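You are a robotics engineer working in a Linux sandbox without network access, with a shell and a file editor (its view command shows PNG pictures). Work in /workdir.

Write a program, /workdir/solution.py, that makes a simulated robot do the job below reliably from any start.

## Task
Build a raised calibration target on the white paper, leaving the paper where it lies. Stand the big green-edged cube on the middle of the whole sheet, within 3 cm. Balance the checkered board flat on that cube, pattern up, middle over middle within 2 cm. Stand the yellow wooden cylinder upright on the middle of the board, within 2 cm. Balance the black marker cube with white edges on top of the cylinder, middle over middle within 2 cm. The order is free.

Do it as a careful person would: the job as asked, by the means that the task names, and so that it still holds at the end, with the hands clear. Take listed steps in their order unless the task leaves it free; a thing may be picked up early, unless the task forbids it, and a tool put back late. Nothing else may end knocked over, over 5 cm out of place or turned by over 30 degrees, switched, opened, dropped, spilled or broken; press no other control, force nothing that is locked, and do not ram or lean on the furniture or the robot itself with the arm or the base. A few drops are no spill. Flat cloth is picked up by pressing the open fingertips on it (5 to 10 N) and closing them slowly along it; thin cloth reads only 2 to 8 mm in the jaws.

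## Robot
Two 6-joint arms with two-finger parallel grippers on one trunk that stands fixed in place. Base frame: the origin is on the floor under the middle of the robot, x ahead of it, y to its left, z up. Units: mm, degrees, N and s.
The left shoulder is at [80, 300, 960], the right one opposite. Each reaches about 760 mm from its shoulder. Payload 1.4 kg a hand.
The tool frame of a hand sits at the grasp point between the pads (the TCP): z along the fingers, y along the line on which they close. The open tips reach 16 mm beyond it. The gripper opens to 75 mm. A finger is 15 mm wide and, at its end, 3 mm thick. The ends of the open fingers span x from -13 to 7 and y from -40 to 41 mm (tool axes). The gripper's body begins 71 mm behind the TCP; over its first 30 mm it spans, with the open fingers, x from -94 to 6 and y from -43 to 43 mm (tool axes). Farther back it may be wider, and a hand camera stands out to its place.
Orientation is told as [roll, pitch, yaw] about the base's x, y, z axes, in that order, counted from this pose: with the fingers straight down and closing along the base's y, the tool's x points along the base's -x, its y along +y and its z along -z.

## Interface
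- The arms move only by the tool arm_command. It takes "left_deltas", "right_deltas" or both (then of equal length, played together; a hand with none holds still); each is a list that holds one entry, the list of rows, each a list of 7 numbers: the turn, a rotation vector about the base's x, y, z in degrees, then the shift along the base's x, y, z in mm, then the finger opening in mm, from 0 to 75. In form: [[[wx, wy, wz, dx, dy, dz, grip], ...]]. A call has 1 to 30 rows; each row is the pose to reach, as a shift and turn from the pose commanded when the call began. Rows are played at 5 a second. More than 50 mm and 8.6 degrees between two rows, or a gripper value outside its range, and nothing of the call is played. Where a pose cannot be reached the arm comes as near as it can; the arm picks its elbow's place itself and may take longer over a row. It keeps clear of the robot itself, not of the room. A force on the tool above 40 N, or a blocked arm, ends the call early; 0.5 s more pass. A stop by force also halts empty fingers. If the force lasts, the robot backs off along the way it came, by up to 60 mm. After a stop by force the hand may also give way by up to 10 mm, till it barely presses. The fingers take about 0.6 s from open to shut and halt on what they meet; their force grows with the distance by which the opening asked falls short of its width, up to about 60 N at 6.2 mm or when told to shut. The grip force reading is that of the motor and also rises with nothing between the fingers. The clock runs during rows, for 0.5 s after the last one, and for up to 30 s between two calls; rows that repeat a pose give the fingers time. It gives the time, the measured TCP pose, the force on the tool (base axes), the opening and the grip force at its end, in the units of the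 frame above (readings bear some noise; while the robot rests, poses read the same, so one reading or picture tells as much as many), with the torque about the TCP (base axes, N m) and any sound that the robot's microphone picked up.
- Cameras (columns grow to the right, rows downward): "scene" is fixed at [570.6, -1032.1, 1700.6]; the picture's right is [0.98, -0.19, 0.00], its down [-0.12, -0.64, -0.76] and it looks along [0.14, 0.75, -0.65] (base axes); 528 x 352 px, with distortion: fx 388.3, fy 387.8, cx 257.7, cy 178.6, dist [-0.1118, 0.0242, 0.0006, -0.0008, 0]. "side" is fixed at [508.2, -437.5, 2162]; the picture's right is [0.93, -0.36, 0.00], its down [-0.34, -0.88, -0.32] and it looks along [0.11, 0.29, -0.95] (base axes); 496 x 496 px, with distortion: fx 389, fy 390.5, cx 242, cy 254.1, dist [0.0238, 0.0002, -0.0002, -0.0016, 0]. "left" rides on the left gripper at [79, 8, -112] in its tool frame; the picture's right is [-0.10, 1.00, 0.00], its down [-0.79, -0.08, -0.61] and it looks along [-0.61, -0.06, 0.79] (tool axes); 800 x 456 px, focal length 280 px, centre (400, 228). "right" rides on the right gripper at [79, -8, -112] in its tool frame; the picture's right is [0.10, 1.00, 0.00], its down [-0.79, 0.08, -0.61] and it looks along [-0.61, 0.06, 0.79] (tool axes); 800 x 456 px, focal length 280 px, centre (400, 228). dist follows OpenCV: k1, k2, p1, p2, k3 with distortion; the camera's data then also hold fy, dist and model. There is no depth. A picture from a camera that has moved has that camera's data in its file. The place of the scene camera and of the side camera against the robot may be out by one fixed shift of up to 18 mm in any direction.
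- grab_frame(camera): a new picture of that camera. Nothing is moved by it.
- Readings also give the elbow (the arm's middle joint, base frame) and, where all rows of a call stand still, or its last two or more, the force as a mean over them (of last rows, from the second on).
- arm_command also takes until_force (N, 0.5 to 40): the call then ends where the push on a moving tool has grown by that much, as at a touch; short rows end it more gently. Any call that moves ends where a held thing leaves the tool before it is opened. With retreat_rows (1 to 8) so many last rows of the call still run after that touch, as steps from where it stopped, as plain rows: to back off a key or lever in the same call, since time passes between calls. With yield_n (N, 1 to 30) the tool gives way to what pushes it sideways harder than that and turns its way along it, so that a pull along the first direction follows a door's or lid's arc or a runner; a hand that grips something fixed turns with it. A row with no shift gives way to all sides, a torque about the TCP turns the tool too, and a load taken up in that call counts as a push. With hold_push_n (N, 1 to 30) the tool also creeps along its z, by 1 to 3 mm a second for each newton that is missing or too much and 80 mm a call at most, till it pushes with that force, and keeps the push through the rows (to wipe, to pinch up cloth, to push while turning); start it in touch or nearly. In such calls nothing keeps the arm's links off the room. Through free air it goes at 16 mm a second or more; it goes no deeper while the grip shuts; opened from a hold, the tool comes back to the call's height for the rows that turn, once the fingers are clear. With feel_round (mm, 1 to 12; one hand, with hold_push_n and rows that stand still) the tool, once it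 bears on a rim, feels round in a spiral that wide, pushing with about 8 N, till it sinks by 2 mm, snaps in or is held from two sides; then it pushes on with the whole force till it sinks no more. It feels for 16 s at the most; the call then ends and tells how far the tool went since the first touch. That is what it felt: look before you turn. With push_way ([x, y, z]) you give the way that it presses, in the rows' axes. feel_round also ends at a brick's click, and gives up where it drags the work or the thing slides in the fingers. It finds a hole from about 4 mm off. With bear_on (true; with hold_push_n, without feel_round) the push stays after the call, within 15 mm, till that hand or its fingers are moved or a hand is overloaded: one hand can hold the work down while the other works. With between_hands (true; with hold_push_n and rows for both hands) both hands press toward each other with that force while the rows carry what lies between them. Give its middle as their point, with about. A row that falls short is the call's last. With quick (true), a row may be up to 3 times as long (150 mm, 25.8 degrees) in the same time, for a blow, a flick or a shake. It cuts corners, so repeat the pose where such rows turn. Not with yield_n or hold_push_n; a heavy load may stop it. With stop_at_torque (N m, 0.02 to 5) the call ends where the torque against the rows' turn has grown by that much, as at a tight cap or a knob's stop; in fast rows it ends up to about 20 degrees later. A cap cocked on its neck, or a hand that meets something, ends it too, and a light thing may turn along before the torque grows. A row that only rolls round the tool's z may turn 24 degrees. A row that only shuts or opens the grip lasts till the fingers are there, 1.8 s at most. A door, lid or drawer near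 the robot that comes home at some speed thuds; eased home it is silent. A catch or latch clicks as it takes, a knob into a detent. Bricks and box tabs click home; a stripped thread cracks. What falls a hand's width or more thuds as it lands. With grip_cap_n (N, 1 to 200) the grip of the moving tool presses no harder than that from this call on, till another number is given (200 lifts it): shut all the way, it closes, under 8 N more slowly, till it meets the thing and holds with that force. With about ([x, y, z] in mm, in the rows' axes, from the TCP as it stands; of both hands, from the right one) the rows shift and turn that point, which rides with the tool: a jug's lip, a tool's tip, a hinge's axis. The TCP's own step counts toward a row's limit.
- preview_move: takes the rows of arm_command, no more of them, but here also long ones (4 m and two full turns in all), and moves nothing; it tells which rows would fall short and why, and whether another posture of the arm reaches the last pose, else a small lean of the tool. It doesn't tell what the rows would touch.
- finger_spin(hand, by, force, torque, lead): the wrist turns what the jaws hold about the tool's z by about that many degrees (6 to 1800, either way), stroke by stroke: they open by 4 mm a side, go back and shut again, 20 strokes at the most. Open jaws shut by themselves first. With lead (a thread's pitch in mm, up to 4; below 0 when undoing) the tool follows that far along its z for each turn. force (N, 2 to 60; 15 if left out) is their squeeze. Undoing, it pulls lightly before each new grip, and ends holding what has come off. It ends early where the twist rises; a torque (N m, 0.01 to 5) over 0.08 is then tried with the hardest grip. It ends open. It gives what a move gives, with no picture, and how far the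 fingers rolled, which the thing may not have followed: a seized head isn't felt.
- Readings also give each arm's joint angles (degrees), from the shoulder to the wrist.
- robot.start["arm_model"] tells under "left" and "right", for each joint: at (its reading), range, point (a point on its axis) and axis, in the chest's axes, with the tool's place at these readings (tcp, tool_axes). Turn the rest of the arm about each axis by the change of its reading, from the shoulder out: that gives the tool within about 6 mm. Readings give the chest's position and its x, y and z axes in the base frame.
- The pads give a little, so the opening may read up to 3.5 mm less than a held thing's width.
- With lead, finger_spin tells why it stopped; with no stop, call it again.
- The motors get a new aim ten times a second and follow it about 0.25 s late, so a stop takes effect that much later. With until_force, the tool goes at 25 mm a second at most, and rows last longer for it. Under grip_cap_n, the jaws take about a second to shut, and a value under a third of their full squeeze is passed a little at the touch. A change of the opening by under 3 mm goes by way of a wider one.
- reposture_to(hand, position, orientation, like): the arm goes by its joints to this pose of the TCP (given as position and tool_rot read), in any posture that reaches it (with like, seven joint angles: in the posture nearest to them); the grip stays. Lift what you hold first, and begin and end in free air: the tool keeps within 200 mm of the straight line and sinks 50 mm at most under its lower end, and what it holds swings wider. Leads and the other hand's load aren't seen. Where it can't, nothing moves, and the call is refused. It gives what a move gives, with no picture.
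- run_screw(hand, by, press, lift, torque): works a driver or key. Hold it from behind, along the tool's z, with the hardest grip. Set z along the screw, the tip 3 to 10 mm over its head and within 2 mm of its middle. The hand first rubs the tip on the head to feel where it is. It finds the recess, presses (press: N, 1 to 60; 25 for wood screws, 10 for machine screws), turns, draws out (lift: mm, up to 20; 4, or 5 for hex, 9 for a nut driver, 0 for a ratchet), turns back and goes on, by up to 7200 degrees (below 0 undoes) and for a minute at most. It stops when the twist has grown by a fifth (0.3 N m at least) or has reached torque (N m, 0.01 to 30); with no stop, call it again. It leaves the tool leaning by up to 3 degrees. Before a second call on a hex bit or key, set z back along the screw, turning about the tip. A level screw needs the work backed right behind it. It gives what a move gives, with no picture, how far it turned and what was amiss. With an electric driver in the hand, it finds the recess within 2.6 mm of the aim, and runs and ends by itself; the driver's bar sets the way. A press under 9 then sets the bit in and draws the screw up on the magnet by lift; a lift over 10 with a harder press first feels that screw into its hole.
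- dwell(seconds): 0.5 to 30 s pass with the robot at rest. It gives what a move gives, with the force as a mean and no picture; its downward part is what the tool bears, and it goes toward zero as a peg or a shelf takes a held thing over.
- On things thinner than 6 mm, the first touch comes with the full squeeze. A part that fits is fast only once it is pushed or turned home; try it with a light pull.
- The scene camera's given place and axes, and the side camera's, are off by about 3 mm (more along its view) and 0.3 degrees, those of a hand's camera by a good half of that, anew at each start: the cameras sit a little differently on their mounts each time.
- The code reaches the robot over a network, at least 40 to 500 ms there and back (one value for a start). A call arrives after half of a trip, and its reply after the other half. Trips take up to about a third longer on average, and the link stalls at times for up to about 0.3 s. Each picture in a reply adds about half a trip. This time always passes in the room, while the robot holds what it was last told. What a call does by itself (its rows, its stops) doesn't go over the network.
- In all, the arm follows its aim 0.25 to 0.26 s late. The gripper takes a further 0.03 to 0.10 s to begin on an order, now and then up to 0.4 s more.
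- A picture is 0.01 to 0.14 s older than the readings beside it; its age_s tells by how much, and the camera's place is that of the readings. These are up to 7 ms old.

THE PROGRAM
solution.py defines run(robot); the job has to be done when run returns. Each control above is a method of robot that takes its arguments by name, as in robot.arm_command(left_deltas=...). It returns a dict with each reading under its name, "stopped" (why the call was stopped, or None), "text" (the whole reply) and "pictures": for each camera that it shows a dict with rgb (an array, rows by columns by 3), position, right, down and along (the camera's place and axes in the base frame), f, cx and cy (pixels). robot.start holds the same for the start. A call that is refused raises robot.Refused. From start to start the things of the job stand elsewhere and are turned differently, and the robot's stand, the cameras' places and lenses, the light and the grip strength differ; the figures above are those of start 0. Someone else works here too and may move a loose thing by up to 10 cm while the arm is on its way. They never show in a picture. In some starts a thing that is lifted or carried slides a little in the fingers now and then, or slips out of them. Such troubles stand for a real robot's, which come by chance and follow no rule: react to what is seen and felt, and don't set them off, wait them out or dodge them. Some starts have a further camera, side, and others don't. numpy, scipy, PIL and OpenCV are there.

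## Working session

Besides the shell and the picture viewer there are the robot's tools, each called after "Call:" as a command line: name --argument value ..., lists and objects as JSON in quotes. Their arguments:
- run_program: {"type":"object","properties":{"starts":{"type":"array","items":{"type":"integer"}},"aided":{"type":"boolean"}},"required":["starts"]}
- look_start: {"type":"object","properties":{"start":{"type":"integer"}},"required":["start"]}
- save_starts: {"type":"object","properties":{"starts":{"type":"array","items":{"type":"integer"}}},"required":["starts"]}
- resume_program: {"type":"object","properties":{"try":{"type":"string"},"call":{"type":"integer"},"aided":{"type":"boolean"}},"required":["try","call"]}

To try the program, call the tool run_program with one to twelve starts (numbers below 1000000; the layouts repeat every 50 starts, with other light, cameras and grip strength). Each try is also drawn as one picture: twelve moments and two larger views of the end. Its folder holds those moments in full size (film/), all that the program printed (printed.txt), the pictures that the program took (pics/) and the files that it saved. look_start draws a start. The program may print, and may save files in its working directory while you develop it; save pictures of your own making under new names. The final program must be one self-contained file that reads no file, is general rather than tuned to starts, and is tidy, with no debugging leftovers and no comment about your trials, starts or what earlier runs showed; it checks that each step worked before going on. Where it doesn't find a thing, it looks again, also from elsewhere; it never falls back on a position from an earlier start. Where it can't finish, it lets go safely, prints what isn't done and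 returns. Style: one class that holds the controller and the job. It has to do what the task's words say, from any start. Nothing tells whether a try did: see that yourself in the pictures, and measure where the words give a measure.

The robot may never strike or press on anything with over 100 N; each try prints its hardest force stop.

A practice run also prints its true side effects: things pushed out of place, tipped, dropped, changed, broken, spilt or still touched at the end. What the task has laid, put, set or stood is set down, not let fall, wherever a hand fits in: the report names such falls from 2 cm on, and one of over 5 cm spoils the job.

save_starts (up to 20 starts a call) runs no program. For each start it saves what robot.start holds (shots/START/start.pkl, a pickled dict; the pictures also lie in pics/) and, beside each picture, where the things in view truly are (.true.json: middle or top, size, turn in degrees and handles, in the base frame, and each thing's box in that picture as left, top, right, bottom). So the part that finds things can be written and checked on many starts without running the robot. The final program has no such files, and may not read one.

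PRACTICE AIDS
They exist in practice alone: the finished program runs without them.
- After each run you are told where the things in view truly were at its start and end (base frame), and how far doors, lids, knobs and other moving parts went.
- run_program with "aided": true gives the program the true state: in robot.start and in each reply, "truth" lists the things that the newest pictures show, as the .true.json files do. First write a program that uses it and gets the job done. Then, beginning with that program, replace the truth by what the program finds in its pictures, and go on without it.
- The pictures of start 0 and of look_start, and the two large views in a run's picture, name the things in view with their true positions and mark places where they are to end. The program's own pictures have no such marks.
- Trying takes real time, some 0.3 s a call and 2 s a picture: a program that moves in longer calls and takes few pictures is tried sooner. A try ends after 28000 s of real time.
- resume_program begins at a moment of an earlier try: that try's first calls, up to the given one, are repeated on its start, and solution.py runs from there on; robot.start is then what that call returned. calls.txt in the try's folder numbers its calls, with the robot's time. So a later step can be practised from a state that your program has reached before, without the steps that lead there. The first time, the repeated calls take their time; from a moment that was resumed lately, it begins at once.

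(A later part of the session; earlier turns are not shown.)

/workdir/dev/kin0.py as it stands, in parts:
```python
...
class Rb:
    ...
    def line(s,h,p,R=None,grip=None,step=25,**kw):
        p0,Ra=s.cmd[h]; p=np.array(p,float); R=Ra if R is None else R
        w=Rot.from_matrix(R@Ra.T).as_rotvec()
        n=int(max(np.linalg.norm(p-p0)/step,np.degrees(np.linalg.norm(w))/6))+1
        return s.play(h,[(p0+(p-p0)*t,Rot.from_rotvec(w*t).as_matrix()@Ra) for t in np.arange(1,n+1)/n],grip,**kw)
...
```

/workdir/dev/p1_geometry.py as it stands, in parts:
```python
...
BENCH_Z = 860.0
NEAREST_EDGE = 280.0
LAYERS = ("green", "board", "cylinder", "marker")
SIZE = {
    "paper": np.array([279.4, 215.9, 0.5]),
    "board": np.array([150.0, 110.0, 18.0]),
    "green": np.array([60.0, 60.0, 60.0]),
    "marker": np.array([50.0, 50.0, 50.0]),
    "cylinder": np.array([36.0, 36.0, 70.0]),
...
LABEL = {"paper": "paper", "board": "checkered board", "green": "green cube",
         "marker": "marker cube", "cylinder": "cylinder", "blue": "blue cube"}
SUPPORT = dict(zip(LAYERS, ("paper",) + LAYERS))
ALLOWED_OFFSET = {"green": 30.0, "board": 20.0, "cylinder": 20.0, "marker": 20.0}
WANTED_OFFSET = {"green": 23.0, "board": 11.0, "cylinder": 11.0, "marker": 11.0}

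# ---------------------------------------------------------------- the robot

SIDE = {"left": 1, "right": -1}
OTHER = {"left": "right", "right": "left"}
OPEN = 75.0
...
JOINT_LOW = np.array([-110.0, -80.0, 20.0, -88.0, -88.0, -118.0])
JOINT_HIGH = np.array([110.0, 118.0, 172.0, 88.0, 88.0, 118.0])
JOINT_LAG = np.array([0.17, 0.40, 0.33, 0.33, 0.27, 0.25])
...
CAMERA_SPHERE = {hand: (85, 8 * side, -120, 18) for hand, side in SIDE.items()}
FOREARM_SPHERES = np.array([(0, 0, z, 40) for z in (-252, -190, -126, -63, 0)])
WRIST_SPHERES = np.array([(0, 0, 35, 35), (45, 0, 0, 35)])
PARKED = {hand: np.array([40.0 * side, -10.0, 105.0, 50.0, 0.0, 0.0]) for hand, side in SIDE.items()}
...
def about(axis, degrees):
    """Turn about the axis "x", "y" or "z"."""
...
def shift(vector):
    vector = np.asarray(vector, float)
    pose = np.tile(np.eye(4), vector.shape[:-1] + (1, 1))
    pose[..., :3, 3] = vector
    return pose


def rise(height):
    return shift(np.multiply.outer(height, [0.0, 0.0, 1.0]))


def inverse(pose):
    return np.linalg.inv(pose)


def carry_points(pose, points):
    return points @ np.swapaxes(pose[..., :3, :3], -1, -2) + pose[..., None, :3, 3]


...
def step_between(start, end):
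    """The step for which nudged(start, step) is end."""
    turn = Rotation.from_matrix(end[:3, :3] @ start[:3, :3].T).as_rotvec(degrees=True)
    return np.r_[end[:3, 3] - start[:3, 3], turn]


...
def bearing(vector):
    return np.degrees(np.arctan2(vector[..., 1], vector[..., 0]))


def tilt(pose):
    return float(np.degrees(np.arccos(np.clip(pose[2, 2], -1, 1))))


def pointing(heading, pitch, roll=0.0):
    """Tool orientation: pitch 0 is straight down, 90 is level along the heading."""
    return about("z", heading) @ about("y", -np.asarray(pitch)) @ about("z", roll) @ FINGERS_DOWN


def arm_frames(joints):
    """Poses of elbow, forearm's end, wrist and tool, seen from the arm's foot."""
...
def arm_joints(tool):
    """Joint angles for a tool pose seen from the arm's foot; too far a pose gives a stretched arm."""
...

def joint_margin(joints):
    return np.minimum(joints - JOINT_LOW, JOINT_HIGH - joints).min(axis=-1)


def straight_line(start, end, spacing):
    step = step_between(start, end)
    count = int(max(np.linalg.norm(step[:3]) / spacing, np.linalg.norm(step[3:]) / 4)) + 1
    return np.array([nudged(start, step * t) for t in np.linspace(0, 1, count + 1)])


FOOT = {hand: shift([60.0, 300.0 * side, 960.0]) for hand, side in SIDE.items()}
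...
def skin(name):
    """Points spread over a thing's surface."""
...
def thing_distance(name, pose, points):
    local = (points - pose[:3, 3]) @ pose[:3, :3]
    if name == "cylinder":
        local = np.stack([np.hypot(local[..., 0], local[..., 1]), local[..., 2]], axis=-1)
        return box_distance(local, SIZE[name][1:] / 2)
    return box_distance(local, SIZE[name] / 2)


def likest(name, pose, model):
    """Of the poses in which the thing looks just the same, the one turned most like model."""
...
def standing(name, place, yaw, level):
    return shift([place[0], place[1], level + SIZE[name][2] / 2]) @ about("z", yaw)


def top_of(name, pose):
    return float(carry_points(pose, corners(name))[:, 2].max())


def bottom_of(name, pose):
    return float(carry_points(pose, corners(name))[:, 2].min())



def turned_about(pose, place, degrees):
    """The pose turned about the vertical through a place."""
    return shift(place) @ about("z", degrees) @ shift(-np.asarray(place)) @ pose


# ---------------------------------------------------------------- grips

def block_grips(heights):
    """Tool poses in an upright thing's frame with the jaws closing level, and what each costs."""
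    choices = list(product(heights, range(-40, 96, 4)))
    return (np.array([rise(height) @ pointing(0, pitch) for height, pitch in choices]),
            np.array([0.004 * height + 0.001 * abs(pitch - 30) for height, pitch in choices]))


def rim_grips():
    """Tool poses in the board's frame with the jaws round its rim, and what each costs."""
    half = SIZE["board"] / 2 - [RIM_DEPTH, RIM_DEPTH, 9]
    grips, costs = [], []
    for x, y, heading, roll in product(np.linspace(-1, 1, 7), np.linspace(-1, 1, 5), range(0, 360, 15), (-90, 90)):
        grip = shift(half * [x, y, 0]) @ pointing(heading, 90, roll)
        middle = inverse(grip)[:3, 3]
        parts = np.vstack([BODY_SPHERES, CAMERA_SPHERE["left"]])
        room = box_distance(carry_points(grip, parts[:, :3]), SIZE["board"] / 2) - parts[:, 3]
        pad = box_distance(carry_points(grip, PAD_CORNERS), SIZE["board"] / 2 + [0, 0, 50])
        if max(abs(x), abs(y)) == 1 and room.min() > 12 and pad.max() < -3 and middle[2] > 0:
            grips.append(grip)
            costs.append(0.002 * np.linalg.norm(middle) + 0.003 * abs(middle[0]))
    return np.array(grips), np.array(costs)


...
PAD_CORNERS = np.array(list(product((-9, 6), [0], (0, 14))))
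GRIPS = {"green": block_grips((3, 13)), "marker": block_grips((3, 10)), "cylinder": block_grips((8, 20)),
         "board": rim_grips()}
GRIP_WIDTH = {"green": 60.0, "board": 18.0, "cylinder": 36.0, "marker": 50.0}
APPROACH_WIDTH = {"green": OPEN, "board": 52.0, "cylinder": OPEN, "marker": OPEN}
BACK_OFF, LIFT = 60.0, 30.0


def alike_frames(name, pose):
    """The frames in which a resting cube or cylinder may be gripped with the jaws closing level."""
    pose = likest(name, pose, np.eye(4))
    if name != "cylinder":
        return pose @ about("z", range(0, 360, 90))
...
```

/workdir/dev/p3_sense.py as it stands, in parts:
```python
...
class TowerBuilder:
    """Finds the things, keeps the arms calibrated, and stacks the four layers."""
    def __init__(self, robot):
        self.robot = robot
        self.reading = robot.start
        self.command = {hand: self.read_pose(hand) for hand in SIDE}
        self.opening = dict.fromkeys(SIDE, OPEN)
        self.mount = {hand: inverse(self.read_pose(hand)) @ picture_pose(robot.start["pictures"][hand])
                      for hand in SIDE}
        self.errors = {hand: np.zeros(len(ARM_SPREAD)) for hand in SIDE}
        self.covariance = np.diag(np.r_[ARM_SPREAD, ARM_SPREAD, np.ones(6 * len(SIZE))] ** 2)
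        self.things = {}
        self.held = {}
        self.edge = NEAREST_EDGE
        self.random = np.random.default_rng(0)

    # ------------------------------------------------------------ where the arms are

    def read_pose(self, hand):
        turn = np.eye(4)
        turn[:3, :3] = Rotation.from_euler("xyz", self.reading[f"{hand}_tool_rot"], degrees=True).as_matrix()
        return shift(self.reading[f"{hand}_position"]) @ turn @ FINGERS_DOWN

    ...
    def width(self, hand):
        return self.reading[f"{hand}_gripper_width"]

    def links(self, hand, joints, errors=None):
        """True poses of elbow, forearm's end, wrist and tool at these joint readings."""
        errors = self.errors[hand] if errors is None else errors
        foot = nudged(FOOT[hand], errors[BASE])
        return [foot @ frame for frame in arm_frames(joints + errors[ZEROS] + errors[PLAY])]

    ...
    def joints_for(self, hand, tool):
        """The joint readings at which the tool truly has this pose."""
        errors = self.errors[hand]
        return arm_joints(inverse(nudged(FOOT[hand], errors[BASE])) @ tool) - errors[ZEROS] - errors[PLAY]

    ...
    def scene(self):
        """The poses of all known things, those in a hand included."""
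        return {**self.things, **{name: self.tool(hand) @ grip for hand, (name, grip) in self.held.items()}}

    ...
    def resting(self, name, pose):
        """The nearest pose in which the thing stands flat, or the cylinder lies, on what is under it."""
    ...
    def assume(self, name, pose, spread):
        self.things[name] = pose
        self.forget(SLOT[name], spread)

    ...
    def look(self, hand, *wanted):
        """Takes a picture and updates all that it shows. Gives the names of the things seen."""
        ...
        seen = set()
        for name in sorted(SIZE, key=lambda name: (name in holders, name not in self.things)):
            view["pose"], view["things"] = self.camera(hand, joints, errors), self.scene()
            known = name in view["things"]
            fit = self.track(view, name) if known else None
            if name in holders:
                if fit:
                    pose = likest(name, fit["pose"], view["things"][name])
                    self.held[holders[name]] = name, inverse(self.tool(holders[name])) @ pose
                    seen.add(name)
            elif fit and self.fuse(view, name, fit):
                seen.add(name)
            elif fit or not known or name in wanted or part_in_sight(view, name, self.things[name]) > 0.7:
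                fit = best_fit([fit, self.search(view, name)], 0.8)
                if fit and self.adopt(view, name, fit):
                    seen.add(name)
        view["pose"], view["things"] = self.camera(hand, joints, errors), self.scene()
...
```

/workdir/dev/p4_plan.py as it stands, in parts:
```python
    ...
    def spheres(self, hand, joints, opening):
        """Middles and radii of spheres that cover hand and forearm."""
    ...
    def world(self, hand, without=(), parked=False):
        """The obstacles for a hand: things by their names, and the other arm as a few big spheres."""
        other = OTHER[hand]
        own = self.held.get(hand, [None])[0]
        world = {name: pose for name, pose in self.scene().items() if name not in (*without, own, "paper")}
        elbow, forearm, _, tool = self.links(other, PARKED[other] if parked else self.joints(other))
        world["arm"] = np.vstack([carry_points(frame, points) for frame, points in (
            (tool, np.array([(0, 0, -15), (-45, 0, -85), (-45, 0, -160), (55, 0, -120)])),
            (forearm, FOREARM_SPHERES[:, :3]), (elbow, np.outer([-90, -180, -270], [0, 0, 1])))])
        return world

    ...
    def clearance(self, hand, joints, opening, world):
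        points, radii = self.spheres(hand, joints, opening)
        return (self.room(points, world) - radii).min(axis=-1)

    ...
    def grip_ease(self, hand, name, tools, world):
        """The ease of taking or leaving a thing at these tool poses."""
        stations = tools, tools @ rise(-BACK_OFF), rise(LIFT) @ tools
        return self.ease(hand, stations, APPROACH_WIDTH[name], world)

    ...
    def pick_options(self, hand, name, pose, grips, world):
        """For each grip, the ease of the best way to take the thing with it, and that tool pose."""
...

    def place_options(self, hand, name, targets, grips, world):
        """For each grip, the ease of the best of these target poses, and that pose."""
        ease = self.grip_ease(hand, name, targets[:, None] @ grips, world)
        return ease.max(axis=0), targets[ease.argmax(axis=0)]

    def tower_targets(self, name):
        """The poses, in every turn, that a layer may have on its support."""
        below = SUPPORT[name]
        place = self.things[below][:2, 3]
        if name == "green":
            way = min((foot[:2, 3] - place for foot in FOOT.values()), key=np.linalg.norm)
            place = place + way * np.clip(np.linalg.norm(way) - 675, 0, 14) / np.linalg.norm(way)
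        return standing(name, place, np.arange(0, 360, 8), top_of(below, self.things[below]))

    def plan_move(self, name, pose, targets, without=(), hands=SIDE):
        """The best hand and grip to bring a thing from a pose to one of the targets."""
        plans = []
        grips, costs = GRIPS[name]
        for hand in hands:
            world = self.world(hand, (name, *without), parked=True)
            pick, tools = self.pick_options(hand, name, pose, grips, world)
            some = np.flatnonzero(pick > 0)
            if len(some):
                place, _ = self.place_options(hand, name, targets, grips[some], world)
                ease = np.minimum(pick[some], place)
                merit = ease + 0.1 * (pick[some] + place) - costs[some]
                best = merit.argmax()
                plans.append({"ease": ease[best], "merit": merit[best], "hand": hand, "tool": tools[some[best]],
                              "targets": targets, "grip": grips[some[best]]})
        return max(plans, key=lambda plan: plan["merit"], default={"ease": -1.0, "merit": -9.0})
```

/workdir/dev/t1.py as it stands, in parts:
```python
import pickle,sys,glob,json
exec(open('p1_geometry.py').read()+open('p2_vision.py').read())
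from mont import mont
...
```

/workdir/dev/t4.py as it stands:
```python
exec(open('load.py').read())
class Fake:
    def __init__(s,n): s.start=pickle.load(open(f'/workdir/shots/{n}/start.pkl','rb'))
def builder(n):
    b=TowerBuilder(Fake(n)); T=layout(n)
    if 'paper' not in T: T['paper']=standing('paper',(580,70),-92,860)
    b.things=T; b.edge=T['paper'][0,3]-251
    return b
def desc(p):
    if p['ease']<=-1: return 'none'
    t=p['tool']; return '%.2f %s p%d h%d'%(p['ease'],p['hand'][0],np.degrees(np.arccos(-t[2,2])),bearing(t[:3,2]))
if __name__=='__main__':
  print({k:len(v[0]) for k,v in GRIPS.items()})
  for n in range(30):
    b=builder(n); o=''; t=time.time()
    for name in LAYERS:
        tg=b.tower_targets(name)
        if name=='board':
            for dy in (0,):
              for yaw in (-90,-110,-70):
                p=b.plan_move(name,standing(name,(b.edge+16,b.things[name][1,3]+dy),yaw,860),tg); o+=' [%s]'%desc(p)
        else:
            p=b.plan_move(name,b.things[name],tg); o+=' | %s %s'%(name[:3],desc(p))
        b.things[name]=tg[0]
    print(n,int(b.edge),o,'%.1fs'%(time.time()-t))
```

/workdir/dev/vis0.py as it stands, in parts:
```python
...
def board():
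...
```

```bash
cd /workdir/dev; python - <<'EOF'
s=open('p1_geometry.py').read()
old=s[s.index('def block_grips'):s.index('def rim_grips')]
s=s.replace(old,'''def block_grips(*seats):
    """Tool poses in an upright thing's frame with the jaws closing level, and what each costs.

    A seat is the TCP's height over the middle and how far it stays short of it.
    """
    choices = list(product(seats, range(-40, 96, 4)))
    return (np.array([rise(height) @ pointing(0, pitch) @ rise(-short) for (height, short), pitch in choices]),
            np.array([0.004 * height + 0.02 * short + 0.001 * abs(pitch - 30)
                      for (height, short), pitch in choices]))


''')
s=s.replace('''GRIPS = {"green": block_grips((3, 13)), "marker": block_grips((3, 10)), "cylinder": block_grips((8, 20)),
         "board": rim_grips()}''','''GRIPS = {"green": block_grips((3, 0), (13, 0)), "marker": block_grips((3, 0), (10, 0)),
         "cylinder": block_grips((8, 0), (20, 0), (12, 8)), "board": rim_grips()}''')
s=s.replace('''BACK_OFF, LIFT = 60.0, 30.0
''','''BACK_OFF, LIFT = 60.0, 30.0
FOOTHOLD = 16.0  # So far behind the bench's edge the overhanging board's middle stays.
HOOK_HEIGHT, HOOK_GAP, HOOK_LIFT = 5.0, 12.0, 50.0
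FINGERTIP = np.array([7.0, 0.0, 16.0])
SIGHT = np.array([-0.30, 0.0, 0.95])  # Along this the hand camera sees past the fingers.
FAST, CARRYING, SLOW, CREEPING = 40.0, 26.0, 12.0, 5.0  # mm a row
''')
old=s[s.index('def turned_about'):s.index('# ---------------------------------------------------------------- grips')]
s=s.replace(old,'')
s+='''

def hook_pose(side, pitch, aside, gap):
    """Tool pose with the fingertips behind a side of the board, given by a frame at its foot."""
    behind = (SIZE["board"][2] - HOOK_HEIGHT) * np.tan(np.radians(pitch)) + gap
    return side @ shift([behind, aside, HOOK_HEIGHT]) @ pointing(0, pitch) @ shift(-FINGERTIP)
'''
s=s.replace('''def joint_margin(joints):''','''def within_limits(joints):
    return np.clip(joints, JOINT_LOW + 1, JOINT_HIGH - 1)


def joint_path(*stops):
    """Joint angles in small steps through the stops."""
    legs = [np.linspace(a, b, int(np.abs(b - a).max() / 1.5) + 2)[1:] for a, b in zip(stops, stops[1:])]
    return np.vstack([stops[0], *legs])


def joint_margin(joints):''')
open('p1_geometry.py','w').write(s)

s=open('p3_sense.py').read()
s=s.replace('''{name: self.tool(hand) @ grip for hand, (name, grip) in self.held.items()}}''','''{name: self.tool(hand) @ inverse(grip)
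                                  for hand, (name, grip) in self.held.items()}}''')
s=s.replace('''name, inverse(self.tool(holders[name])) @ pose''','''name, inverse(pose) @ self.tool(holders[name])''')
s=s.replace('''        self.opening = dict.fromkeys(SIDE, OPEN)
''','''        self.opening = dict.fromkeys(SIDE, OPEN)
        self.sag = {hand: np.zeros(6) for hand in SIDE}
        self.lead = {hand: np.zeros(6) for hand in SIDE}
''')
open('p3_sense.py','w').write(s)

s=open('p4_plan.py').read()
s=s[:s.index('    def place_options')]+'''    def place_options(self, hand, name, targets, grips, world):
        """For each grip, the ease of the best of these target poses, and that pose."""
        beside = {other: pose for other, pose in world.items() if other != SUPPORT[name]}
        room = self.room(carry_points(rise(12) @ targets, skin(name)), beside).min(axis=-1) - 12 * (name == "board")
        ease = self.grip_ease(hand, name, targets[:, None] @ grips, world)
        ease = np.where(room[:, None] < 8, np.minimum(ease, room[:, None] / 12), ease)
        return ease.max(axis=0), targets[ease.argmax(axis=0)]

    def tower_targets(self, name):
        """The poses, in every turn, that a layer may have in the tower."""
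        lower = ("paper",) + LAYERS[:LAYERS.index(name)]
        base = [each for each in lower if each == "paper" or self.offset(each) < np.inf][-1]
        place = self.things[base][:2, 3]
        if base == "paper":
            way = min((foot[:2, 3] - place for foot in FOOT.values()), key=np.linalg.norm)
            place = place + way * np.clip(np.linalg.norm(way) - 675, 0, 14) / np.linalg.norm(way)
        return standing(name, place, np.arange(0, 360, 8), BENCH_Z + sum(SIZE[each][2] for each in lower))

    def free_spots(self, name, keep_off=()):
        """Places on the bare bench where a cube or the cylinder can be left."""
        spots = np.array(list(product(self.edge + np.array([50, 90, 140, 200]), range(-400, 330, 45), [BENCH_Z])))
        for other, pose in self.things.items():
            if other != name:
                level = np.column_stack([spots[:, :2], np.full(len(spots), pose[2, 3])])
                spots = spots[thing_distance(other, pose, level) > (40 if other == "paper" else 70)]
        for point in keep_off:
            spots = spots[np.linalg.norm(spots + [0, 0, 40] - point, axis=1) > 90]
        return spots

    def plan_move(self, name, pose, targets, without=()):
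        """The best hand and grip to bring a thing from a pose to one of the targets."""
        plans = [{"ease": -1.0, "merit": -9.0}]
        grips, costs = GRIPS[name]
        for hand in SIDE:
            world = self.world(hand, (name, *without), parked=True)
            pick, tools = self.pick_options(hand, name, pose, grips, world)
            some = np.flatnonzero(pick > 0)
            if len(some):
                place, goals = self.place_options(hand, name, targets, grips[some], world)
                ease = np.minimum(pick[some], place)
                merit = ease + 0.1 * (pick[some] + place) - costs[some] + self.random.normal(0, self.unrest, len(some))
                best = merit.argmax()
                tool, grip = tools[some[best]], grips[some[best]]
                plans.append({"ease": ease[best], "merit": merit[best], "hand": hand, "name": name, "tool": tool,
                              "grip": grip, "targets": targets, "stations": [tool, goals[best] @ grip]})
        return max(plans, key=lambda plan: plan["merit"])

    def plan_relay(self, name, without=(), keep_off=()):
        """A move to the free spot and turn from which a thing can best go on to the tower."""
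        pose, spots, grips = self.things[name], self.free_spots(name, keep_off), GRIPS[name][0]
        lying = tilt(likest(name, pose, np.eye(4))) > 45
        plans = [{"ease": -1.0, "merit": -9.0}]
        for turns in RESTING_TURNS[name][:1 + lying] if len(spots) else []:
            frames = np.array([alike_frames(name, rise(-bottom_of(name, turn)) @ turn) for turn in turns])
            frames = shift(spots)[:, None, None] @ frames[:, ::2 if frames.shape[1] > 4 else 1]
            legs = np.full((2, len(spots), len(turns)), -1.0)
            for hand in SIDE:
                world = self.world(hand, (name, *without), parked=True)
                ends = (self.pick_options(hand, name, pose, grips, world)[0],
                        self.place_options(hand, name, self.tower_targets(name), grips, world)[0])
                for leg, end in zip(legs, ends):
                    some = np.flatnonzero(end > max(0.7 * end.max(), 0))
                    for index in some[::len(some) // 14 + 1]:
                        ease = self.grip_ease(hand, name, frames @ grips[index], world).max(axis=-1)
                        np.maximum(leg, np.minimum(ease, end[index]), out=leg)
            merit = legs.min(axis=0) + 0.1 * legs.sum(axis=0) + 0.0005 * np.minimum(spots[:, :1] - self.edge, 100)
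            merit -= 0.0002 * np.linalg.norm(spots - pose[:3, 3], axis=1)[:, None]
            best = np.unravel_index(merit.argmax(), merit.shape)
            plan = self.plan_move(name, pose, alike_frames(name, frames[best][0]), without)
            plans.append({**plan, "ease": min(plan["ease"], legs[1][best]), "merit": merit[best], "relay": True})
        return max(plans, key=lambda plan: plan["merit"])

    def plan_pull(self, without=()):
        """The best stroke to draw the board over the front edge, with the fingertips behind its far side."""
        pose = self.things["board"]
        sides = pose @ about("z", range(0, 360, 90)) @ shift([(75, 0, -9), (55, 0, -9)] * 2)
        start = sides[sides[:, 0, 0].argmax()]
        end = shift([self.edge + FOOTHOLD + np.linalg.norm((inverse(pose) @ start)[:2, 3]), pose[1, 3], BENCH_Z])
        goal = end @ inverse(start) @ pose
        onward = self.plan_move("board", goal, self.tower_targets("board"), without)
        sweep = carry_points(straight_line(pose, goal, 15), skin("board")[1::2])
        choices = np.array(list(product(range(10, 56, 3), (0, -15, 15))))
        plans = []
        for hand in SIDE:
            world = self.world(hand, ("board", *without), parked=True)
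            strokes = np.array([[hook_pose(side, *choice, gap) for choice in choices]
                                for side, gap in ((start, HOOK_GAP), (end, 0))])
            ease = self.ease(hand, np.vstack([rise(7) @ strokes, rise(HOOK_LIFT) @ strokes]), OPEN, world)
            ease = np.minimum(ease, min(onward["ease"] + 0.2, self.room(sweep, world).min() / 10))
            merit = ease - 0.004 * choices[:, 0] - 0.005 * np.abs(choices[:, 1])
            best = merit.argmax()
            plans.append({"ease": ease[best], "merit": merit[best], "hand": hand, "name": "board",
                          "stroke": strokes[:, best], "swept": sweep.reshape(-1, 3),
                          "stations": [*strokes[:, best], *onward.get("stations", [])]})
        return max(plans, key=lambda plan: plan["merit"])

    def plan_layer(self, name, without=()):
        """The next step that brings a layer nearer to its place."""
        pose = self.things[name]
        plan = self.plan_move(name, pose, self.tower_targets(name), without)
        if plan["ease"] > 0.7:
            return plan
        if name != "board":
            detour = self.plan_relay(name, without)
        elif pose[0, 3] > self.edge + FOOTHOLD + 3 and pose[2, 3] < BENCH_Z + 14:
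            detour = self.plan_pull(without)
        else:
            return plan
        return detour if detour["ease"] > plan["ease"] + 0.1 else plan

    def plan_step(self, name):
        """As plan_layer, but a later layer that is in the way is moved aside first."""
        plan = self.plan_layer(name)
        later = LAYERS[LAYERS.index(name) + 1:]
        blockers = [(other,) for other in later if other != "board"] + [("cylinder", "marker")] * (len(later) > 1)
        for without in blockers if plan["ease"] < 0.6 else []:
            freed = self.plan_layer(name, without)
            if freed["ease"] > max(plan["ease"] + 0.3, 0.3):
                keep_off = [*carry_points(np.array(freed["stations"]), HAND_OUTLINE).reshape(-1, 3),
                            *freed.get("swept", [])]
                clearing = self.plan_relay(without[0], keep_off=keep_off)
                if clearing["ease"] > 0.2:
                    return clearing
        if plan["ease"] < 0.1:
            raise RuntimeError(f"no way to take the {LABEL[name]}")
        return plan

    # ------------------------------------------------------------ choosing viewpoints and routes

    def viewpoint(self, hand, point):
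        """Joint angles from which the hand's camera sees a point well, and what that view costs."""
        outward = bearing(point - FOOT[hand][:3, 3])
        turn, pitch, reach = np.array(list(product(range(-60, 61, 15), range(0, 81, 8), (200, 250, 310, 390, 490)))).T
        tools = pointing(outward + turn, pitch)
        cameras = point - reach[:, None] * (tools[:, :3, :3] @ SIGHT)
        tools[:, :3, 3] = cameras - tools[:, :3, :3] @ self.mount[hand][:3, 3]
        joints, world = self.joints_for(hand, tools), self.world(hand)
        points, radii = self.spheres(hand, joints, OPEN)
        height = (points[..., 2] - radii).min(axis=1) - BENCH_Z
        room = (self.room(points, world) - radii).min(axis=1)
        rays = point + np.linspace(0.4, 1, 7)[:, None, None] * (cameras - point)
        cost = (reach / 250 + (pitch / 55) ** 2 + np.abs(turn) / 200
                + np.abs(joints - self.joints(hand)).max(axis=1) / 200
                + 2 * (self.room(rays, world).min(axis=0) < 25) + self.random.normal(0, 8 * self.unrest, len(turn)))
        cost[(joint_margin(joints) < 3) | (height < 100) | (room < 45)] = np.inf
        return joints[cost.argmin()], cost.min()

    def route(self, hand, goal):
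        """A free joint path to the goal: direct if that keeps clear, else higher or nearer the body."""
        start, world = self.joints(hand), self.world(hand)
        ends = self.links(hand, np.array([start, goal]))[-1]
        inward = FOOT[hand][:3, 3] - ends[:, :3, 3]
        inward *= [1, 1, 0] / np.linalg.norm(inward[:, :2], axis=1)[:, None]
        detours = [within_limits(self.joints_for(hand, shift(inward * back + [0, 0, up]) @ ends))
                   for back in (0, 70, 160) for up in (25, 55, 100, 160, 230)]
        options = [[]] + detours + [[PARKED[hand]]] + [[a, PARKED[hand], b] for a, b in detours[2::5]]
        best, best_slack = None, -np.inf
        for stops in options:
            path = joint_path(start, *stops, goal)
            tools = self.links(hand, path)[-1]
            room = self.clearance(hand, path, self.width(hand), world)
            if hand in self.held:
                name, grip = self.held[hand]
                room = np.minimum(room, self.room(carry_points(tools @ inverse(grip), skin(name)), world).min(axis=1))
            gone = np.r_[0, np.linalg.norm(np.diff(tools[:, :3, 3], axis=0), axis=1).cumsum()]
            wanted = np.minimum(np.minimum(room[0] + 0.1 * gone, room[-1] + 0.1 * (gone[-1] - gone)), 28)
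            slack = (room - wanted).min()
            if slack > -3:
                return path
            if slack > best_slack and room.min() > min(5, room[0] - 1, room[-1] - 1):
                best, best_slack = path, slack
        if best is None:
            raise RuntimeError(f"no free way for the {hand} hand")
        return best
'''
s=s.replace('''            (tool, np.array([(0, 0, -15), (-45, 0, -85), (-45, 0, -160), (55, 0, -120)])),
            (forearm, FOREARM_SPHERES[:, :3]), (elbow, np.outer([-90, -180, -270], [0, 0, 1])))])''','''            (tool, HAND_OUTLINE), (forearm, FOREARM_SPHERES[:, :3]),
            (elbow, np.outer([-90, -180, -270], [0, 0, 1])))])''')
open('p4_plan.py','w').write(s)
s=open('p1_geometry.py').read()
s=s.replace('''FOREARM_SPHERES =''','''HAND_OUTLINE = np.array([(0, 0, -15), (-45, 0, -85), (-45, 0, -160), (55, 0, -120)])
FOREARM_SPHERES =''')
open('p1_geometry.py','w').write(s)
s=open('p3_sense.py').read()
s=s.replace('''        self.random = np.random.default_rng(0)
''','''        self.random = np.random.default_rng(0)
        self.unrest = 0.0
''')
open('p3_sense.py','w').write(s)
EOF
cat > p5_move.py <<'EOF'

    # ------------------------------------------------------------ moving

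    def play(self, hand, poses, openings):
        """Sends poses (as the arm reads them) and finger openings as rows."""
        for first in range(0, len(poses), 24):
            part = list(zip(poses, openings))[first:first + 24]
            steps = [step_between(self.command[hand], pose) for pose, _ in part]
            rows = [[*map(float, np.roll(step, 3)), float(opening)] for step, (_, opening) in zip(steps, part)]
            try:
                self.reading = self.robot.arm_command(**{f"{hand}_deltas": [rows]})
            except self.robot.Refused as refusal:
                raise RuntimeError(f"a move was refused ({refusal})") from refusal
            self.command[hand], self.opening[hand] = part[-1]
            trouble = self.reading["stopped"] or next((key for key in self.reading if "reach" in key), None)
            if trouble:
                self.command[hand] = self.read_pose(hand)
                self.sag[hand], self.lead[hand] = np.zeros(6), np.zeros(6)
                raise RuntimeError(f"the {hand} hand stopped ({trouble})")

    def follow(self, hand, path, speed):
        """Moves along a joint path; each joint's command leads by the lag that friction gives it."""
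        aims, lead = [arm_joints(inverse(FOOT[hand]) @ self.command[hand])], self.lead[hand]
        for before, joints in zip(path, path[1:]):
            lead = np.clip(lead + 8 * (joints - before), -JOINT_LAG, JOINT_LAG)
            aims.append(np.clip(joints + lead + self.sag[hand], JOINT_LOW + 0.3, JOINT_HIGH - 0.3))
        self.lead[hand], aims = lead, np.array(aims)
        poses = arm_frames(aims)[-1]
        steps = np.array([step_between(a, b) for a, b in zip(poses, poses[1:])])
        rows = np.max([np.linalg.norm(steps[:, :3], axis=1) / speed,
                       np.linalg.norm(steps[:, 3:], axis=1) / (2 + speed / 8),
                       np.abs(np.diff(aims, axis=0)).max(axis=1) / (2 + speed / 6)], axis=0)
        rows = np.r_[0, rows.cumsum()]
        count = int(rows[-1]) + 3
        pace = np.minimum(np.minimum(np.arange(count) + 1, count - np.arange(count)) / 3, 1).cumsum()
        aims = np.column_stack([np.interp(pace / pace[-1] * rows[-1], rows, angles) for angles in aims.T])
        self.play(hand, FOOT[hand] @ arm_frames(aims)[-1], [self.opening[hand]] * count)

    def learn_sag(self, hand, goal):
        """Notes by how much the joints came to rest off their goal in free air."""
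        self.sag[hand] = np.clip(self.sag[hand] + goal - self.joints(hand), -3, 3)

    def travel(self, hand, goal):
        self.follow(hand, self.route(hand, goal), CARRYING if hand in self.held else FAST)
        self.learn_sag(hand, goal)

    def glide(self, hand, tool, speed):
        """Moves the tool in a straight line."""
        path = self.joints_for(hand, straight_line(self.tool(hand), tool, 3))
        self.follow(hand, np.vstack([self.joints(hand), within_limits(path[1:])]), speed)

    def glide_exactly(self, hand, tool, speed, tolerance=1.5):
        """Glides through free air and corrects until the tool is there."""
        for _ in range(5):
            self.glide(hand, tool, speed)
            miss = step_between(self.tool(hand), tool)
            if np.linalg.norm(miss[:3]) > 12:
                raise RuntimeError(f"the {hand} hand is held up")
            self.learn_sag(hand, within_limits(self.joints_for(hand, tool)))
            if np.linalg.norm(miss[:3]) < tolerance and np.linalg.norm(miss[3:]) < 1:
                return

    def set_fingers(self, hand, *openings):
        self.play(hand, [self.command[hand]] * len(openings), openings)

    def park(self, hand):
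        if np.abs(self.joints(hand) - PARKED[hand]).max() > 3:
            self.travel(hand, PARKED[hand])
EOF
cat > p6_job.py <<'EOF'

    # ------------------------------------------------------------ finding things

    def look_at(self, point, *wanted, hands=SIDE):
        """Looks at a point with the free hand that sees it best. Gives the names of the things seen."""
        views = {hand: self.viewpoint(hand, point) for hand in hands if hand not in self.held}
        hand = min(views, key=lambda hand: views[hand][1], default=None)
        if hand is None or views[hand][1] == np.inf:
            return set()
        self.travel(hand, views[hand][0])
        return self.look(hand, *wanted)

    def sweep(self, wanted, points):
        """Looks at one point after the other until the wanted things have been seen."""
        missing = set(wanted)
        for point in points:
            if missing:
                missing -= self.look_at(np.array([*point, BENCH_Z + 20][:3]), *missing)
        return missing

    def find(self, name):
        """Looks for a thing where it should be, then round about, then all over the bench."""
        near = [self.things[name][:3, 3]] if name in self.things else []
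        near += [place[:2] + step for place in near for step in ((0, 0), (-90, 0), (0, 110), (0, -110), (110, 0))]
        if self.sweep([name], near + SEARCH_POINTS):
            self.things.pop(name, None)
            raise RuntimeError(f"the {LABEL[name]} is not to be seen")

    def find_edge(self):
        """Measures the bench's front edge, beside the board."""
        nearest = min(pose[0, 3] for pose in self.things.values())
        for ahead, aside in product((0, 50, -50), (0, 120, -80)):
            x = self.edge + 20 if self.edge > NEAREST_EDGE else nearest - 20
            if "edge" in self.look_at(np.array([x - ahead, self.things["board"][1, 3] + aside, BENCH_Z]), "edge"):
                return
        raise RuntimeError("the bench's front edge is not to be seen")

    def survey(self):
        """Raises the hands, then calibrates both arms while they look the bench over."""
        for hand in SIDE:
            self.glide(hand, rise(110) @ self.tool(hand), FAST)
            self.follow(hand, joint_path(self.joints(hand), PARKED[hand]), FAST)
        for hand, side in SIDE.items():
            for x, y in SURVEY_POINTS:
                self.look_at(np.array([x, y * side, BENCH_Z]), hands=[hand])
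            self.park(hand)

    # ------------------------------------------------------------ handling things

    def holds(self, hand, name):
        return -7 < self.width(hand) - GRIP_WIDTH[name] < 6

    def stays(self, hand, name, before):
        """Looks at a thing again, with the other hand if need be; False if it is no longer at `before`."""
        if name not in self.look(hand, name):
            if name not in self.look_at(before[:3, 3], name, hands=[OTHER[hand]]):
                raise RuntimeError(f"the {LABEL[name]} is not where it was")
            self.park(OTHER[hand])
        step = step_between(before, likest(name, self.things[name], before))
        return np.linalg.norm(step[:3]) < 8 and np.linalg.norm(step[3:]) < 6

    def following(self, name, before):
        """The motion that takes a thing from where it was thought to be to where it is."""
        return likest(name, self.things[name], before) @ inverse(before)

    def pull_board(self, plan):
        """Draws the board over the front edge."""
        hand, (start, end), before = plan["hand"], plan["stroke"], self.things["board"]
        self.park(OTHER[hand])
        self.travel(hand, self.joints_for(hand, rise(HOOK_LIFT) @ start))
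        if not self.stays(hand, "board", before):
            return
        start = self.following("board", before) @ start
        self.glide_exactly(hand, rise(18) @ start, SLOW, 2)
        self.glide_exactly(hand, start, CREEPING, 2)
        self.glide(hand, end, SLOW)
        short = self.tool(hand)[0, 3] - end[0, 3]
        if short > 2:
            self.glide(hand, shift([-min(short, 6), 0, 0]) @ end, CREEPING)
        self.glide(hand, shift([6, 0, 2]) @ end, SLOW)
        self.assume("board", self.resting("board", end @ inverse(shift([-HOOK_GAP, 0, 0]) @ start) @ before),
                    [10, 10, 0.4, 0.25, 0.25, 6])
        self.glide(hand, shift([6, 0, HOOK_LIFT]) @ end, SLOW)
        self.find_edge()

    def pick(self, plan):
        """Takes a thing and lifts it; False if it has been moved and the plan is out of date."""
        hand, name, tool = plan["hand"], plan["name"], plan["tool"]
        before = self.things[name]
        self.park(OTHER[hand])
        self.set_fingers(hand, APPROACH_WIDTH[name])
        above = rise(BACK_OFF if name == "board" else 0)
        self.travel(hand, within_limits(self.joints_for(hand, above @ tool @ rise(-BACK_OFF))))
        if not self.stays(hand, name, before):
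            return False
        self.glide_exactly(hand, self.following(name, before) @ tool @ rise(-BACK_OFF + 10), SLOW, 2.5)
        self.glide_exactly(hand, self.following(name, before) @ tool, SLOW)
        if name != "board" and not self.stays(hand, name, before):
            self.glide(hand, self.tool(hand) @ rise(-BACK_OFF), SLOW)
            return False
        seat = inverse(self.tool(hand)) @ likest(name, self.things[name], tool @ inverse(plan["grip"]))
        hold = inverse(plan["grip"])
        hold[[0, 2], 3] = seat[[0, 2], 3]
        self.set_fingers(hand, *np.linspace(APPROACH_WIDTH[name], GRIP_WIDTH[name] - 8, 6)[1:], 0, 0)
        self.held[hand] = name, inverse(hold)
        del self.things[name]
        sunk = max(BENCH_Z - bottom_of(name, self.scene()[name]), 0)
        self.glide(hand, rise(LIFT + sunk) @ self.tool(hand), SLOW)
        if not self.holds(hand, name):
            raise RuntimeError(f"the {LABEL[name]} is not in the fingers")
        return True

    def check_grip(self, hand):
        """Sees how the thing sits in the fingers; the board can only be seen by the other hand."""
        name = self.held[hand][0]
        if not self.holds(hand, name):
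            raise RuntimeError(f"the {LABEL[name]} has left the fingers")
        self.look(hand)
        if name == "board":
            self.look_at(self.scene()[name][:3, 3], hands=[OTHER[hand]])

    def aim(self, hand, targets):
        """The tool pose that puts the held thing on the easiest of the targets."""
        name, grip = self.held[hand]
        ease, target = self.place_options(hand, name, targets, grip[None], self.world(hand, parked=True))
        if ease[0] < 0:
            raise RuntimeError(f"the {LABEL[name]} cannot be set down as it is held")
        return target[0]

    def place(self, hand, targets=None):
        """Sets the held thing down on one of the targets, or on the tower, and draws back."""
        name = self.held[hand][0]
        target = self.aim(hand, self.tower_targets(name) if targets is None else targets)
        self.travel(hand, within_limits(self.joints_for(hand, rise(LIFT) @ target @ self.held[hand][1])))
        for _ in range(4):
            self.check_grip(hand)
            options = self.tower_targets(name) if targets is None else targets
            near = np.argsort([np.linalg.norm(step_between(target, option)[3:]) for option in options])[:3]
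            target = self.aim(hand, options[near])
            miss = step_between(self.scene()[name], rise(8) @ target)
            if np.linalg.norm(miss[:3]) < 3.5 and np.linalg.norm(miss[3:]) < 2.5:
                break
            if np.hypot(*miss[:2]) > 30:
                raise RuntimeError(f"the place for the {LABEL[name]} has moved")
            self.glide_exactly(hand, rise(8) @ target @ self.held[hand][1], SLOW)
        self.glide(hand, rise(-1) @ target @ self.held[hand][1], CREEPING)
        self.release(hand)

    def release(self, hand):
        name = self.held[hand][0]
        pose = self.scene()[name]
        self.set_fingers(hand, *np.linspace(GRIP_WIDTH[name] - 2, APPROACH_WIDTH[name], 5), APPROACH_WIDTH[name])
        del self.held[hand]
        self.assume(name, self.resting(name, pose), [4, 4, 0.4, 0.25, 0.25, 4])
        self.glide(hand, self.tool(hand) @ rise(-BACK_OFF), SLOW)
        if name not in self.look(hand, name):
            self.find(name)

    # ------------------------------------------------------------ the job

    def offset(self, name):
        """How far a layer is from the middle of its support; infinite if it does not stand on it."""
        below = SUPPORT[name]
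        if name not in self.things or below not in self.things:
            return np.inf
        pose, support = likest(name, self.things[name], np.eye(4)), self.things[below]
        offset = float(np.hypot(*(pose - support)[:2, 3]))
        stands = tilt(pose) < 8 and abs(bottom_of(name, pose) - top_of(below, support)) < 6 and offset < 60
        return offset if stands and (below == "paper" or self.offset(below) < np.inf) else np.inf

    def next_layer(self):
        """The lowest layer that is not good enough; the uppermost one is set right while that is easy."""
        for name, upper in zip(LAYERS, LAYERS[1:] + (None,)):
            covered = upper is not None and self.offset(upper) < np.inf
            lenient = covered or self.placings[name] > 2
            if self.offset(name) > (ALLOWED_OFFSET if lenient else WANTED_OFFSET)[name]:
                return name
        return None

    def work(self):
        """Does one step; False when nothing is left to do."""
        for hand in list(self.held):
            self.place(hand)
        for name in ("paper",) + LAYERS:
            if name not in self.things:
                self.find(name)
        if self.edge == NEAREST_EDGE:
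            self.find_edge()
        name = self.next_layer()
        if name is None:
            return False
        plan = self.plan_step(name)
        if "stroke" in plan:
            self.pull_board(plan)
        elif self.pick(plan):
            self.place(plan["hand"], plan["targets"] if plan.get("relay") else None)
            self.placings[name] += not plan.get("relay")
        return True

    def recover(self):
        raise SystemExit

    def build(self):
        self.survey()
        for _ in range(30):
            try:
                if not self.work():
                    break
            except RuntimeError as trouble:
                print(f"Setback: {trouble}.")
                self.recover()
        for hand in SIDE:
            self.park(hand)


def run(robot):
    TowerBuilder(robot).build()
EOF
python - <<'EOF'
s=open('/workdir/dev/p3_sense.py').read()
s=s.replace('''        self.unrest = 0.0
''','''        self.unrest = 0.0
        self.placings = dict.fromkeys(LAYERS, 0)
''')
open('/workdir/dev/p3_sense.py','w').write(s)
s=open('/workdir/dev/p1_geometry.py').read()
s=s.replace('''WANTED_OFFSET = {"green": 23.0, "board": 11.0, "cylinder": 11.0, "marker": 11.0}
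''','''WANTED_OFFSET = {"green": 23.0, "board": 11.0, "cylinder": 11.0, "marker": 11.0}

# Where a hand's camera looks first (y counts toward the hand's own side), and where it searches.
SURVEY_POINTS = [(480, 280), (620, 250), (580, 60), (470, 80)]
SEARCH_POINTS = [(x, y) for y in (0, -200, 200, -400, 400) for x in (420, 570, 720)]
''')
open('/workdir/dev/p1_geometry.py','w').write(s)
EOF
cat > t5.py <<'EOF'
exec(open('t4.py').read().split("if __name__")[0])
# dry run of the planner and the routes, without pictures
for n in map(int,sys.argv[1:]) if len(sys.argv)>1 else range(30):
    b=builder(n); o=''; t=time.time(); Q={h:PARKED[h].copy() for h in SIDE}; b.joints=lambda h:Q[h]
    def go(h,T):
        global o
        q=T if T.shape==(6,) else within_limits(b.joints_for(h,T))
        try:
            p=b.route(h,q); o+=' z%d'%(b.links(h,p)[-1][:,2,3].max())
        except RuntimeError as e: o+=' NOROUTE'
        Q[h]=q
    try:
      for k in range(12):
        name=b.next_layer()
        if name is None: break
        p=b.plan_step(name); h=p['hand']; name=p['name']
        Q[OTHER[h]]=PARKED[OTHER[h]]
        if 'stroke' in p:
            s,e=p['stroke']; o+=' | pull %.2f %s p%d'%(p['ease'],h[0],np.degrees(np.arccos(-s[2,2]))); go(h,rise(50)@s)
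            b.things['board']=standing('board',(b.edge+16,b.things['board'][1,3]),-90,860); Q[h]=b.joints_for(h,rise(50)@e)
        else:
            o+=' | %s%s %s'%(name[:3],'*' if p.get('relay') else '',desc(p))
            go(h,rise(60*(name=='board'))@p['tool']@rise(-60)); Q[h]=b.joints_for(h,rise(50 if name=='board' else 30)@p['tool']); b.held[h]=name,p['grip']; del b.things[name]
            tg=b.aim(h,p['targets']); go(h,rise(30)@tg@p['grip']); del b.held[h]; b.things[name]=tg; Q[h]=b.joints_for(h,tg@p['grip']@rise(-60))
            if p.get('relay'): o+=' ->%s'%tg[:2,3]
    except RuntimeError as e: o+=' FAIL %s'%e
    print(n,o,'%.1fs'%(time.time()-t))
EOF
python t5.py
```

```text
0  | gre 1.06 l p44 h-86 z1036 z978 | pull 1.04 r p25 z1036 | boa 0.93 l p75 h-60 z1091 z1059 | cyl 1.07 r p56 h48 z1036 z1038 | mar 1.05 l p59 h-4 z1061 z1088 1.0s
1  | gre 1.10 l p52 h-42 z1036 z935 | pull 1.04 r p12 z1040 | boa 0.99 l p83 h-75 z1061 z1014 | cyl 1.10 r p52 h-8 z1061 z1040 | mar 1.05 r p59 h11 z1043 z1091 0.7s
2  | gre 1.06 l p44 h-79 z1036 z978 | pull 1.04 r p12 z1040 | boa 0.99 l p83 h-75 z1091 z1014 | cyl 1.07 r p56 h64 z1037 z1073 | mar 1.05 l p59 h11 z1061 z1088 0.7s
3  | gre 1.06 l p44 h29 z1061 z928 | pull 1.04 r p15 z1040 | boa 0.99 l p83 h-75 z1091 z1014 | cyl 1.07 r p56 h8 z1061 z1044 | mar 1.05 l p59 h-11 z1061 z1088 0.8s
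4  | gre 1.06 l p44 h43 z1061 z923 | pull 1.04 r p10 z1036 | boa 0.99 l p83 h-75 z1091 z1014 | cyl 1.07 r p56 h-40 z1061 z1038 | mar* 1.06 l p32 h-43 z1036 z925 ->[469.   5.] | mar 1.05 l p59 h0 z1000 z1088 2.3s
5  | gre 1.06 l p40 h-71 z1036 z926 | pull 1.04 r p10 z1036 | boa 0.91 l p76 h-90 z1091 z984 | cyl 1.04 r p64 h15 z1036 z1048 | mar 1.05 r p52 h0 z1044 z1088 0.6s
6  | gre 1.06 l p52 h-17 z1061 z938 | pull 1.04 r p12 z1061 | boa 0.99 l p83 h-75 z1036 z1014 | cyl 1.10 r p52 h64 z1036 z1040 | mar 1.05 l p64 h-23 z1061 z1106 0.6s
7  | gre 1.03 l p59 h-29 z1036 z946 | pull 1.04 r p37 z1042 | boa 0.95 l p83 h-60 z1061 z1014 | cyl* 0.76 r p64 h15 z1036 z945 ->[619. -85.] | cyl 1.04 l p64 h-8 z1061 z1050 | mar* 1.06 l p32 h-40 z1019 z925 ->[569. 185.] | mar 1.06 l p72 h0 z1000 z1091 2.1s
8  | gre 1.06 l p44 h-43 z1036 z930 | pull 1.04 r p15 z1038 | boa 0.99 l p83 h-75 z1091 z1014 | cyl 1.07 r p56 h16 z1036 z1038 | mar 1.05 r p64 h40 z1040 z1087 0.7s
9  | gre 1.06 l p44 h-6 z1036 z930 | pull 1.04 r p10 z1036 | boa 0.99 l p83 h-75 z1091 z1014 | cyl 1.07 r p56 h72 z1036 z1038 | mar 1.05 l p59 h12 z1061 z1088 0.8s
10  | gre 1.06 l p40 h-38 z1036 z947 | pull 1.04 r p18 z1038 | boa 0.88 l p69 h-75 z1061 z1014 | cyl 1.06 r p56 h8 z1036 z1089 | mar 1.05 r p52 h-21 z1070 z1088 0.6s
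11  | gre 1.06 l p44 h-65 z1036 z978 | pull 1.04 r p43 z1043 | boa 0.99 l p83 h-75 z1061 z1014 | cyl 1.07 r p56 h0 z1061 z1038 | mar 1.05 l p59 h-26 z1061 z1094 0.7s
12  | gre 1.06 l p44 h49 z1061 z927 | pull 1.04 r p10 z1036 | boa 0.99 l p83 h-75 z1061 z1014 | cyl 1.07 r p56 h8 z1036 z1038 | mar 1.05 l p59 h-9 z1061 z1088 0.6s
13  | gre 1.06 l p40 h-1 z1061 z1000 | pull 1.04 r p10 z1036 | boa 0.99 l p83 h-90 z1061 z1014 | cyl 1.09 r p44 h0 z1061 z1014 | mar 1.05 r p52 h-9 z1049 z1088 0.7s
14  | gre 1.06 l p44 h10 z1036 z937 | pull 1.04 r p27 z1040 | boa 0.93 l p75 h-60 z1061 z1014 | cyl 1.07 r p56 h0 z1061 z1041 | mar 1.05 l p59 h5 z1061 z1088 0.7s
15  | gre 1.06 l p44 h81 z1061 z978 | pull 1.04 r p18 z1038 | boa 0.99 l p83 h-75 z1061 z1014 | cyl 1.07 r p56 h24 z1036 z1038 | mar 1.05 l p59 h26 z1061 z1088 0.6s
16  | gre 1.03 l p59 h20 z1061 z971 | pull 1.04 r p10 z1037 | boa 0.99 l p83 h-75 z1091 z984 | cyl 1.09 r p48 h32 z1036 z1040 | mar 1.05 r p56 h-14 z1046 z1089 0.7s
17  | gre 1.04 l p56 h-6 z1061 z972 | pull 1.04 r p10 z1036 | boa 0.99 l p83 h-75 z1036 z1014 | cyl 1.07 r p56 h-64 z1061 z1066 | mar 1.05 r p56 h-7 z1040 z1089 0.6s
18  | gre 1.06 l p56 h-46 z1036 z944 | pull 1.04 r p27 z1039 | boa 0.99 l p83 h-75 z1061 z1014 | cyl 1.09 r p48 h15 z1036 z1040 | mar 1.04 r p56 h29 z1046 z1089 0.6s
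19  | gre* 0.50 l p32 h-15 z1036 z923 ->[569. 140.] | gre 0.50 r p59 h18 z1061 z975 | pull 1.04 r p34 z958 | boa 0.93 l p76 h-45 z1091 z1014 | cyl 0.76 r p64 h24 z1036 z1082 | mar 1.06 r p72 h19 z1070 z1088 2.7s
20  | gre 1.06 l p40 h-31 z1036 z945 | pull 1.04 r p10 z1036 | boa 0.88 l p69 h-45 z1061 z1014 | cyl 1.04 r p64 h7 z1036 z1060 | mar 1.05 l p56 h-29 z1061 z1093 0.9s
21  | gre 1.06 l p32 h-17 z1036 z928 | pull 1.04 r p10 z1036 | boa 0.97 l p83 h-90 z1061 z984 | cyl 1.07 r p56 h8 z1061 z1041 | mar 1.04 l p48 h13 z1061 z1091 0.7s
22  | gre 1.06 l p36 h2 z1036 z953 | pull 1.04 r p10 z1036 | boa 0.99 l p83 h-75 z1061 z1014 | cyl* 1.09 r p36 h0 z1063 z933 ->[579. -85.] | cyl 1.09 l p48 h-48 z1061 z1076 | mar 1.05 l p52 h-7 z1046 z1088 2.7s
23  | gre 1.06 l p44 h-57 z1036 z924 | pull 1.04 r p15 z1036 | boa 0.99 l p83 h-75 z1036 z1014 | cyl 1.07 r p56 h-64 z1061 z1038 | mar 1.05 l p59 h-27 z1061 z1101 0.7s
24  | gre 1.06 l p52 h-55 z1036 z934 | pull 1.04 r p25 z1061 | boa 0.99 l p83 h-75 z1091 z1014 | cyl 1.10 r p52 h0 z1061 z1017 | mar 0.77 l p64 h-42 z1061 z1092 0.9s
25  | gre 1.06 l p40 h38 z1036 z923 | pull 1.04 r p27 z1039 | boa 0.99 l p83 h-75 z1091 z1014 | cyl 1.05 l p56 h-32 z1036 z1085 | mar 1.05 l p56 h2 z1040 z1088 0.8s
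26  | gre 1.06 l p40 h-6 z1061 z930 | pull 1.04 r p10 z1036 | boa 0.88 l p69 h-75 z1091 z963 | cyl 1.09 r p44 h48 z1037 z1042 | mar 1.05 r p52 h18 z1049 z1088 0.7s
27  | gre 1.06 l p40 h26 z1061 z927 | pull 1.04 r p21 z1038 | boa 0.99 l p83 h-75 z1061 z1014 | cyl 1.08 l p59 h-48 z1044 z1078 | mar 1.05 l p56 h-33 z1048 z1091 0.8s
28  | gre 1.06 l p48 h-28 z1036 z933 | pull 1.04 r p25 z1040 | boa 0.99 l p83 h-75 z1091 z984 | cyl 1.07 r p56 h-55 z1063 z1038 | mar 1.05 l p59 h15 z1061 z1088 0.8s
29  | gre 1.06 l p44 h-91 z1036 z1022 | pull 0.93 r p34 z1038 | boa 0.99 l p83 h-75 z1061 z1014 | cyl 1.07 r p56 h8 z1036 z1038 | mar 1.05 l p59 h-24 z1061 z1091 0.8s
```

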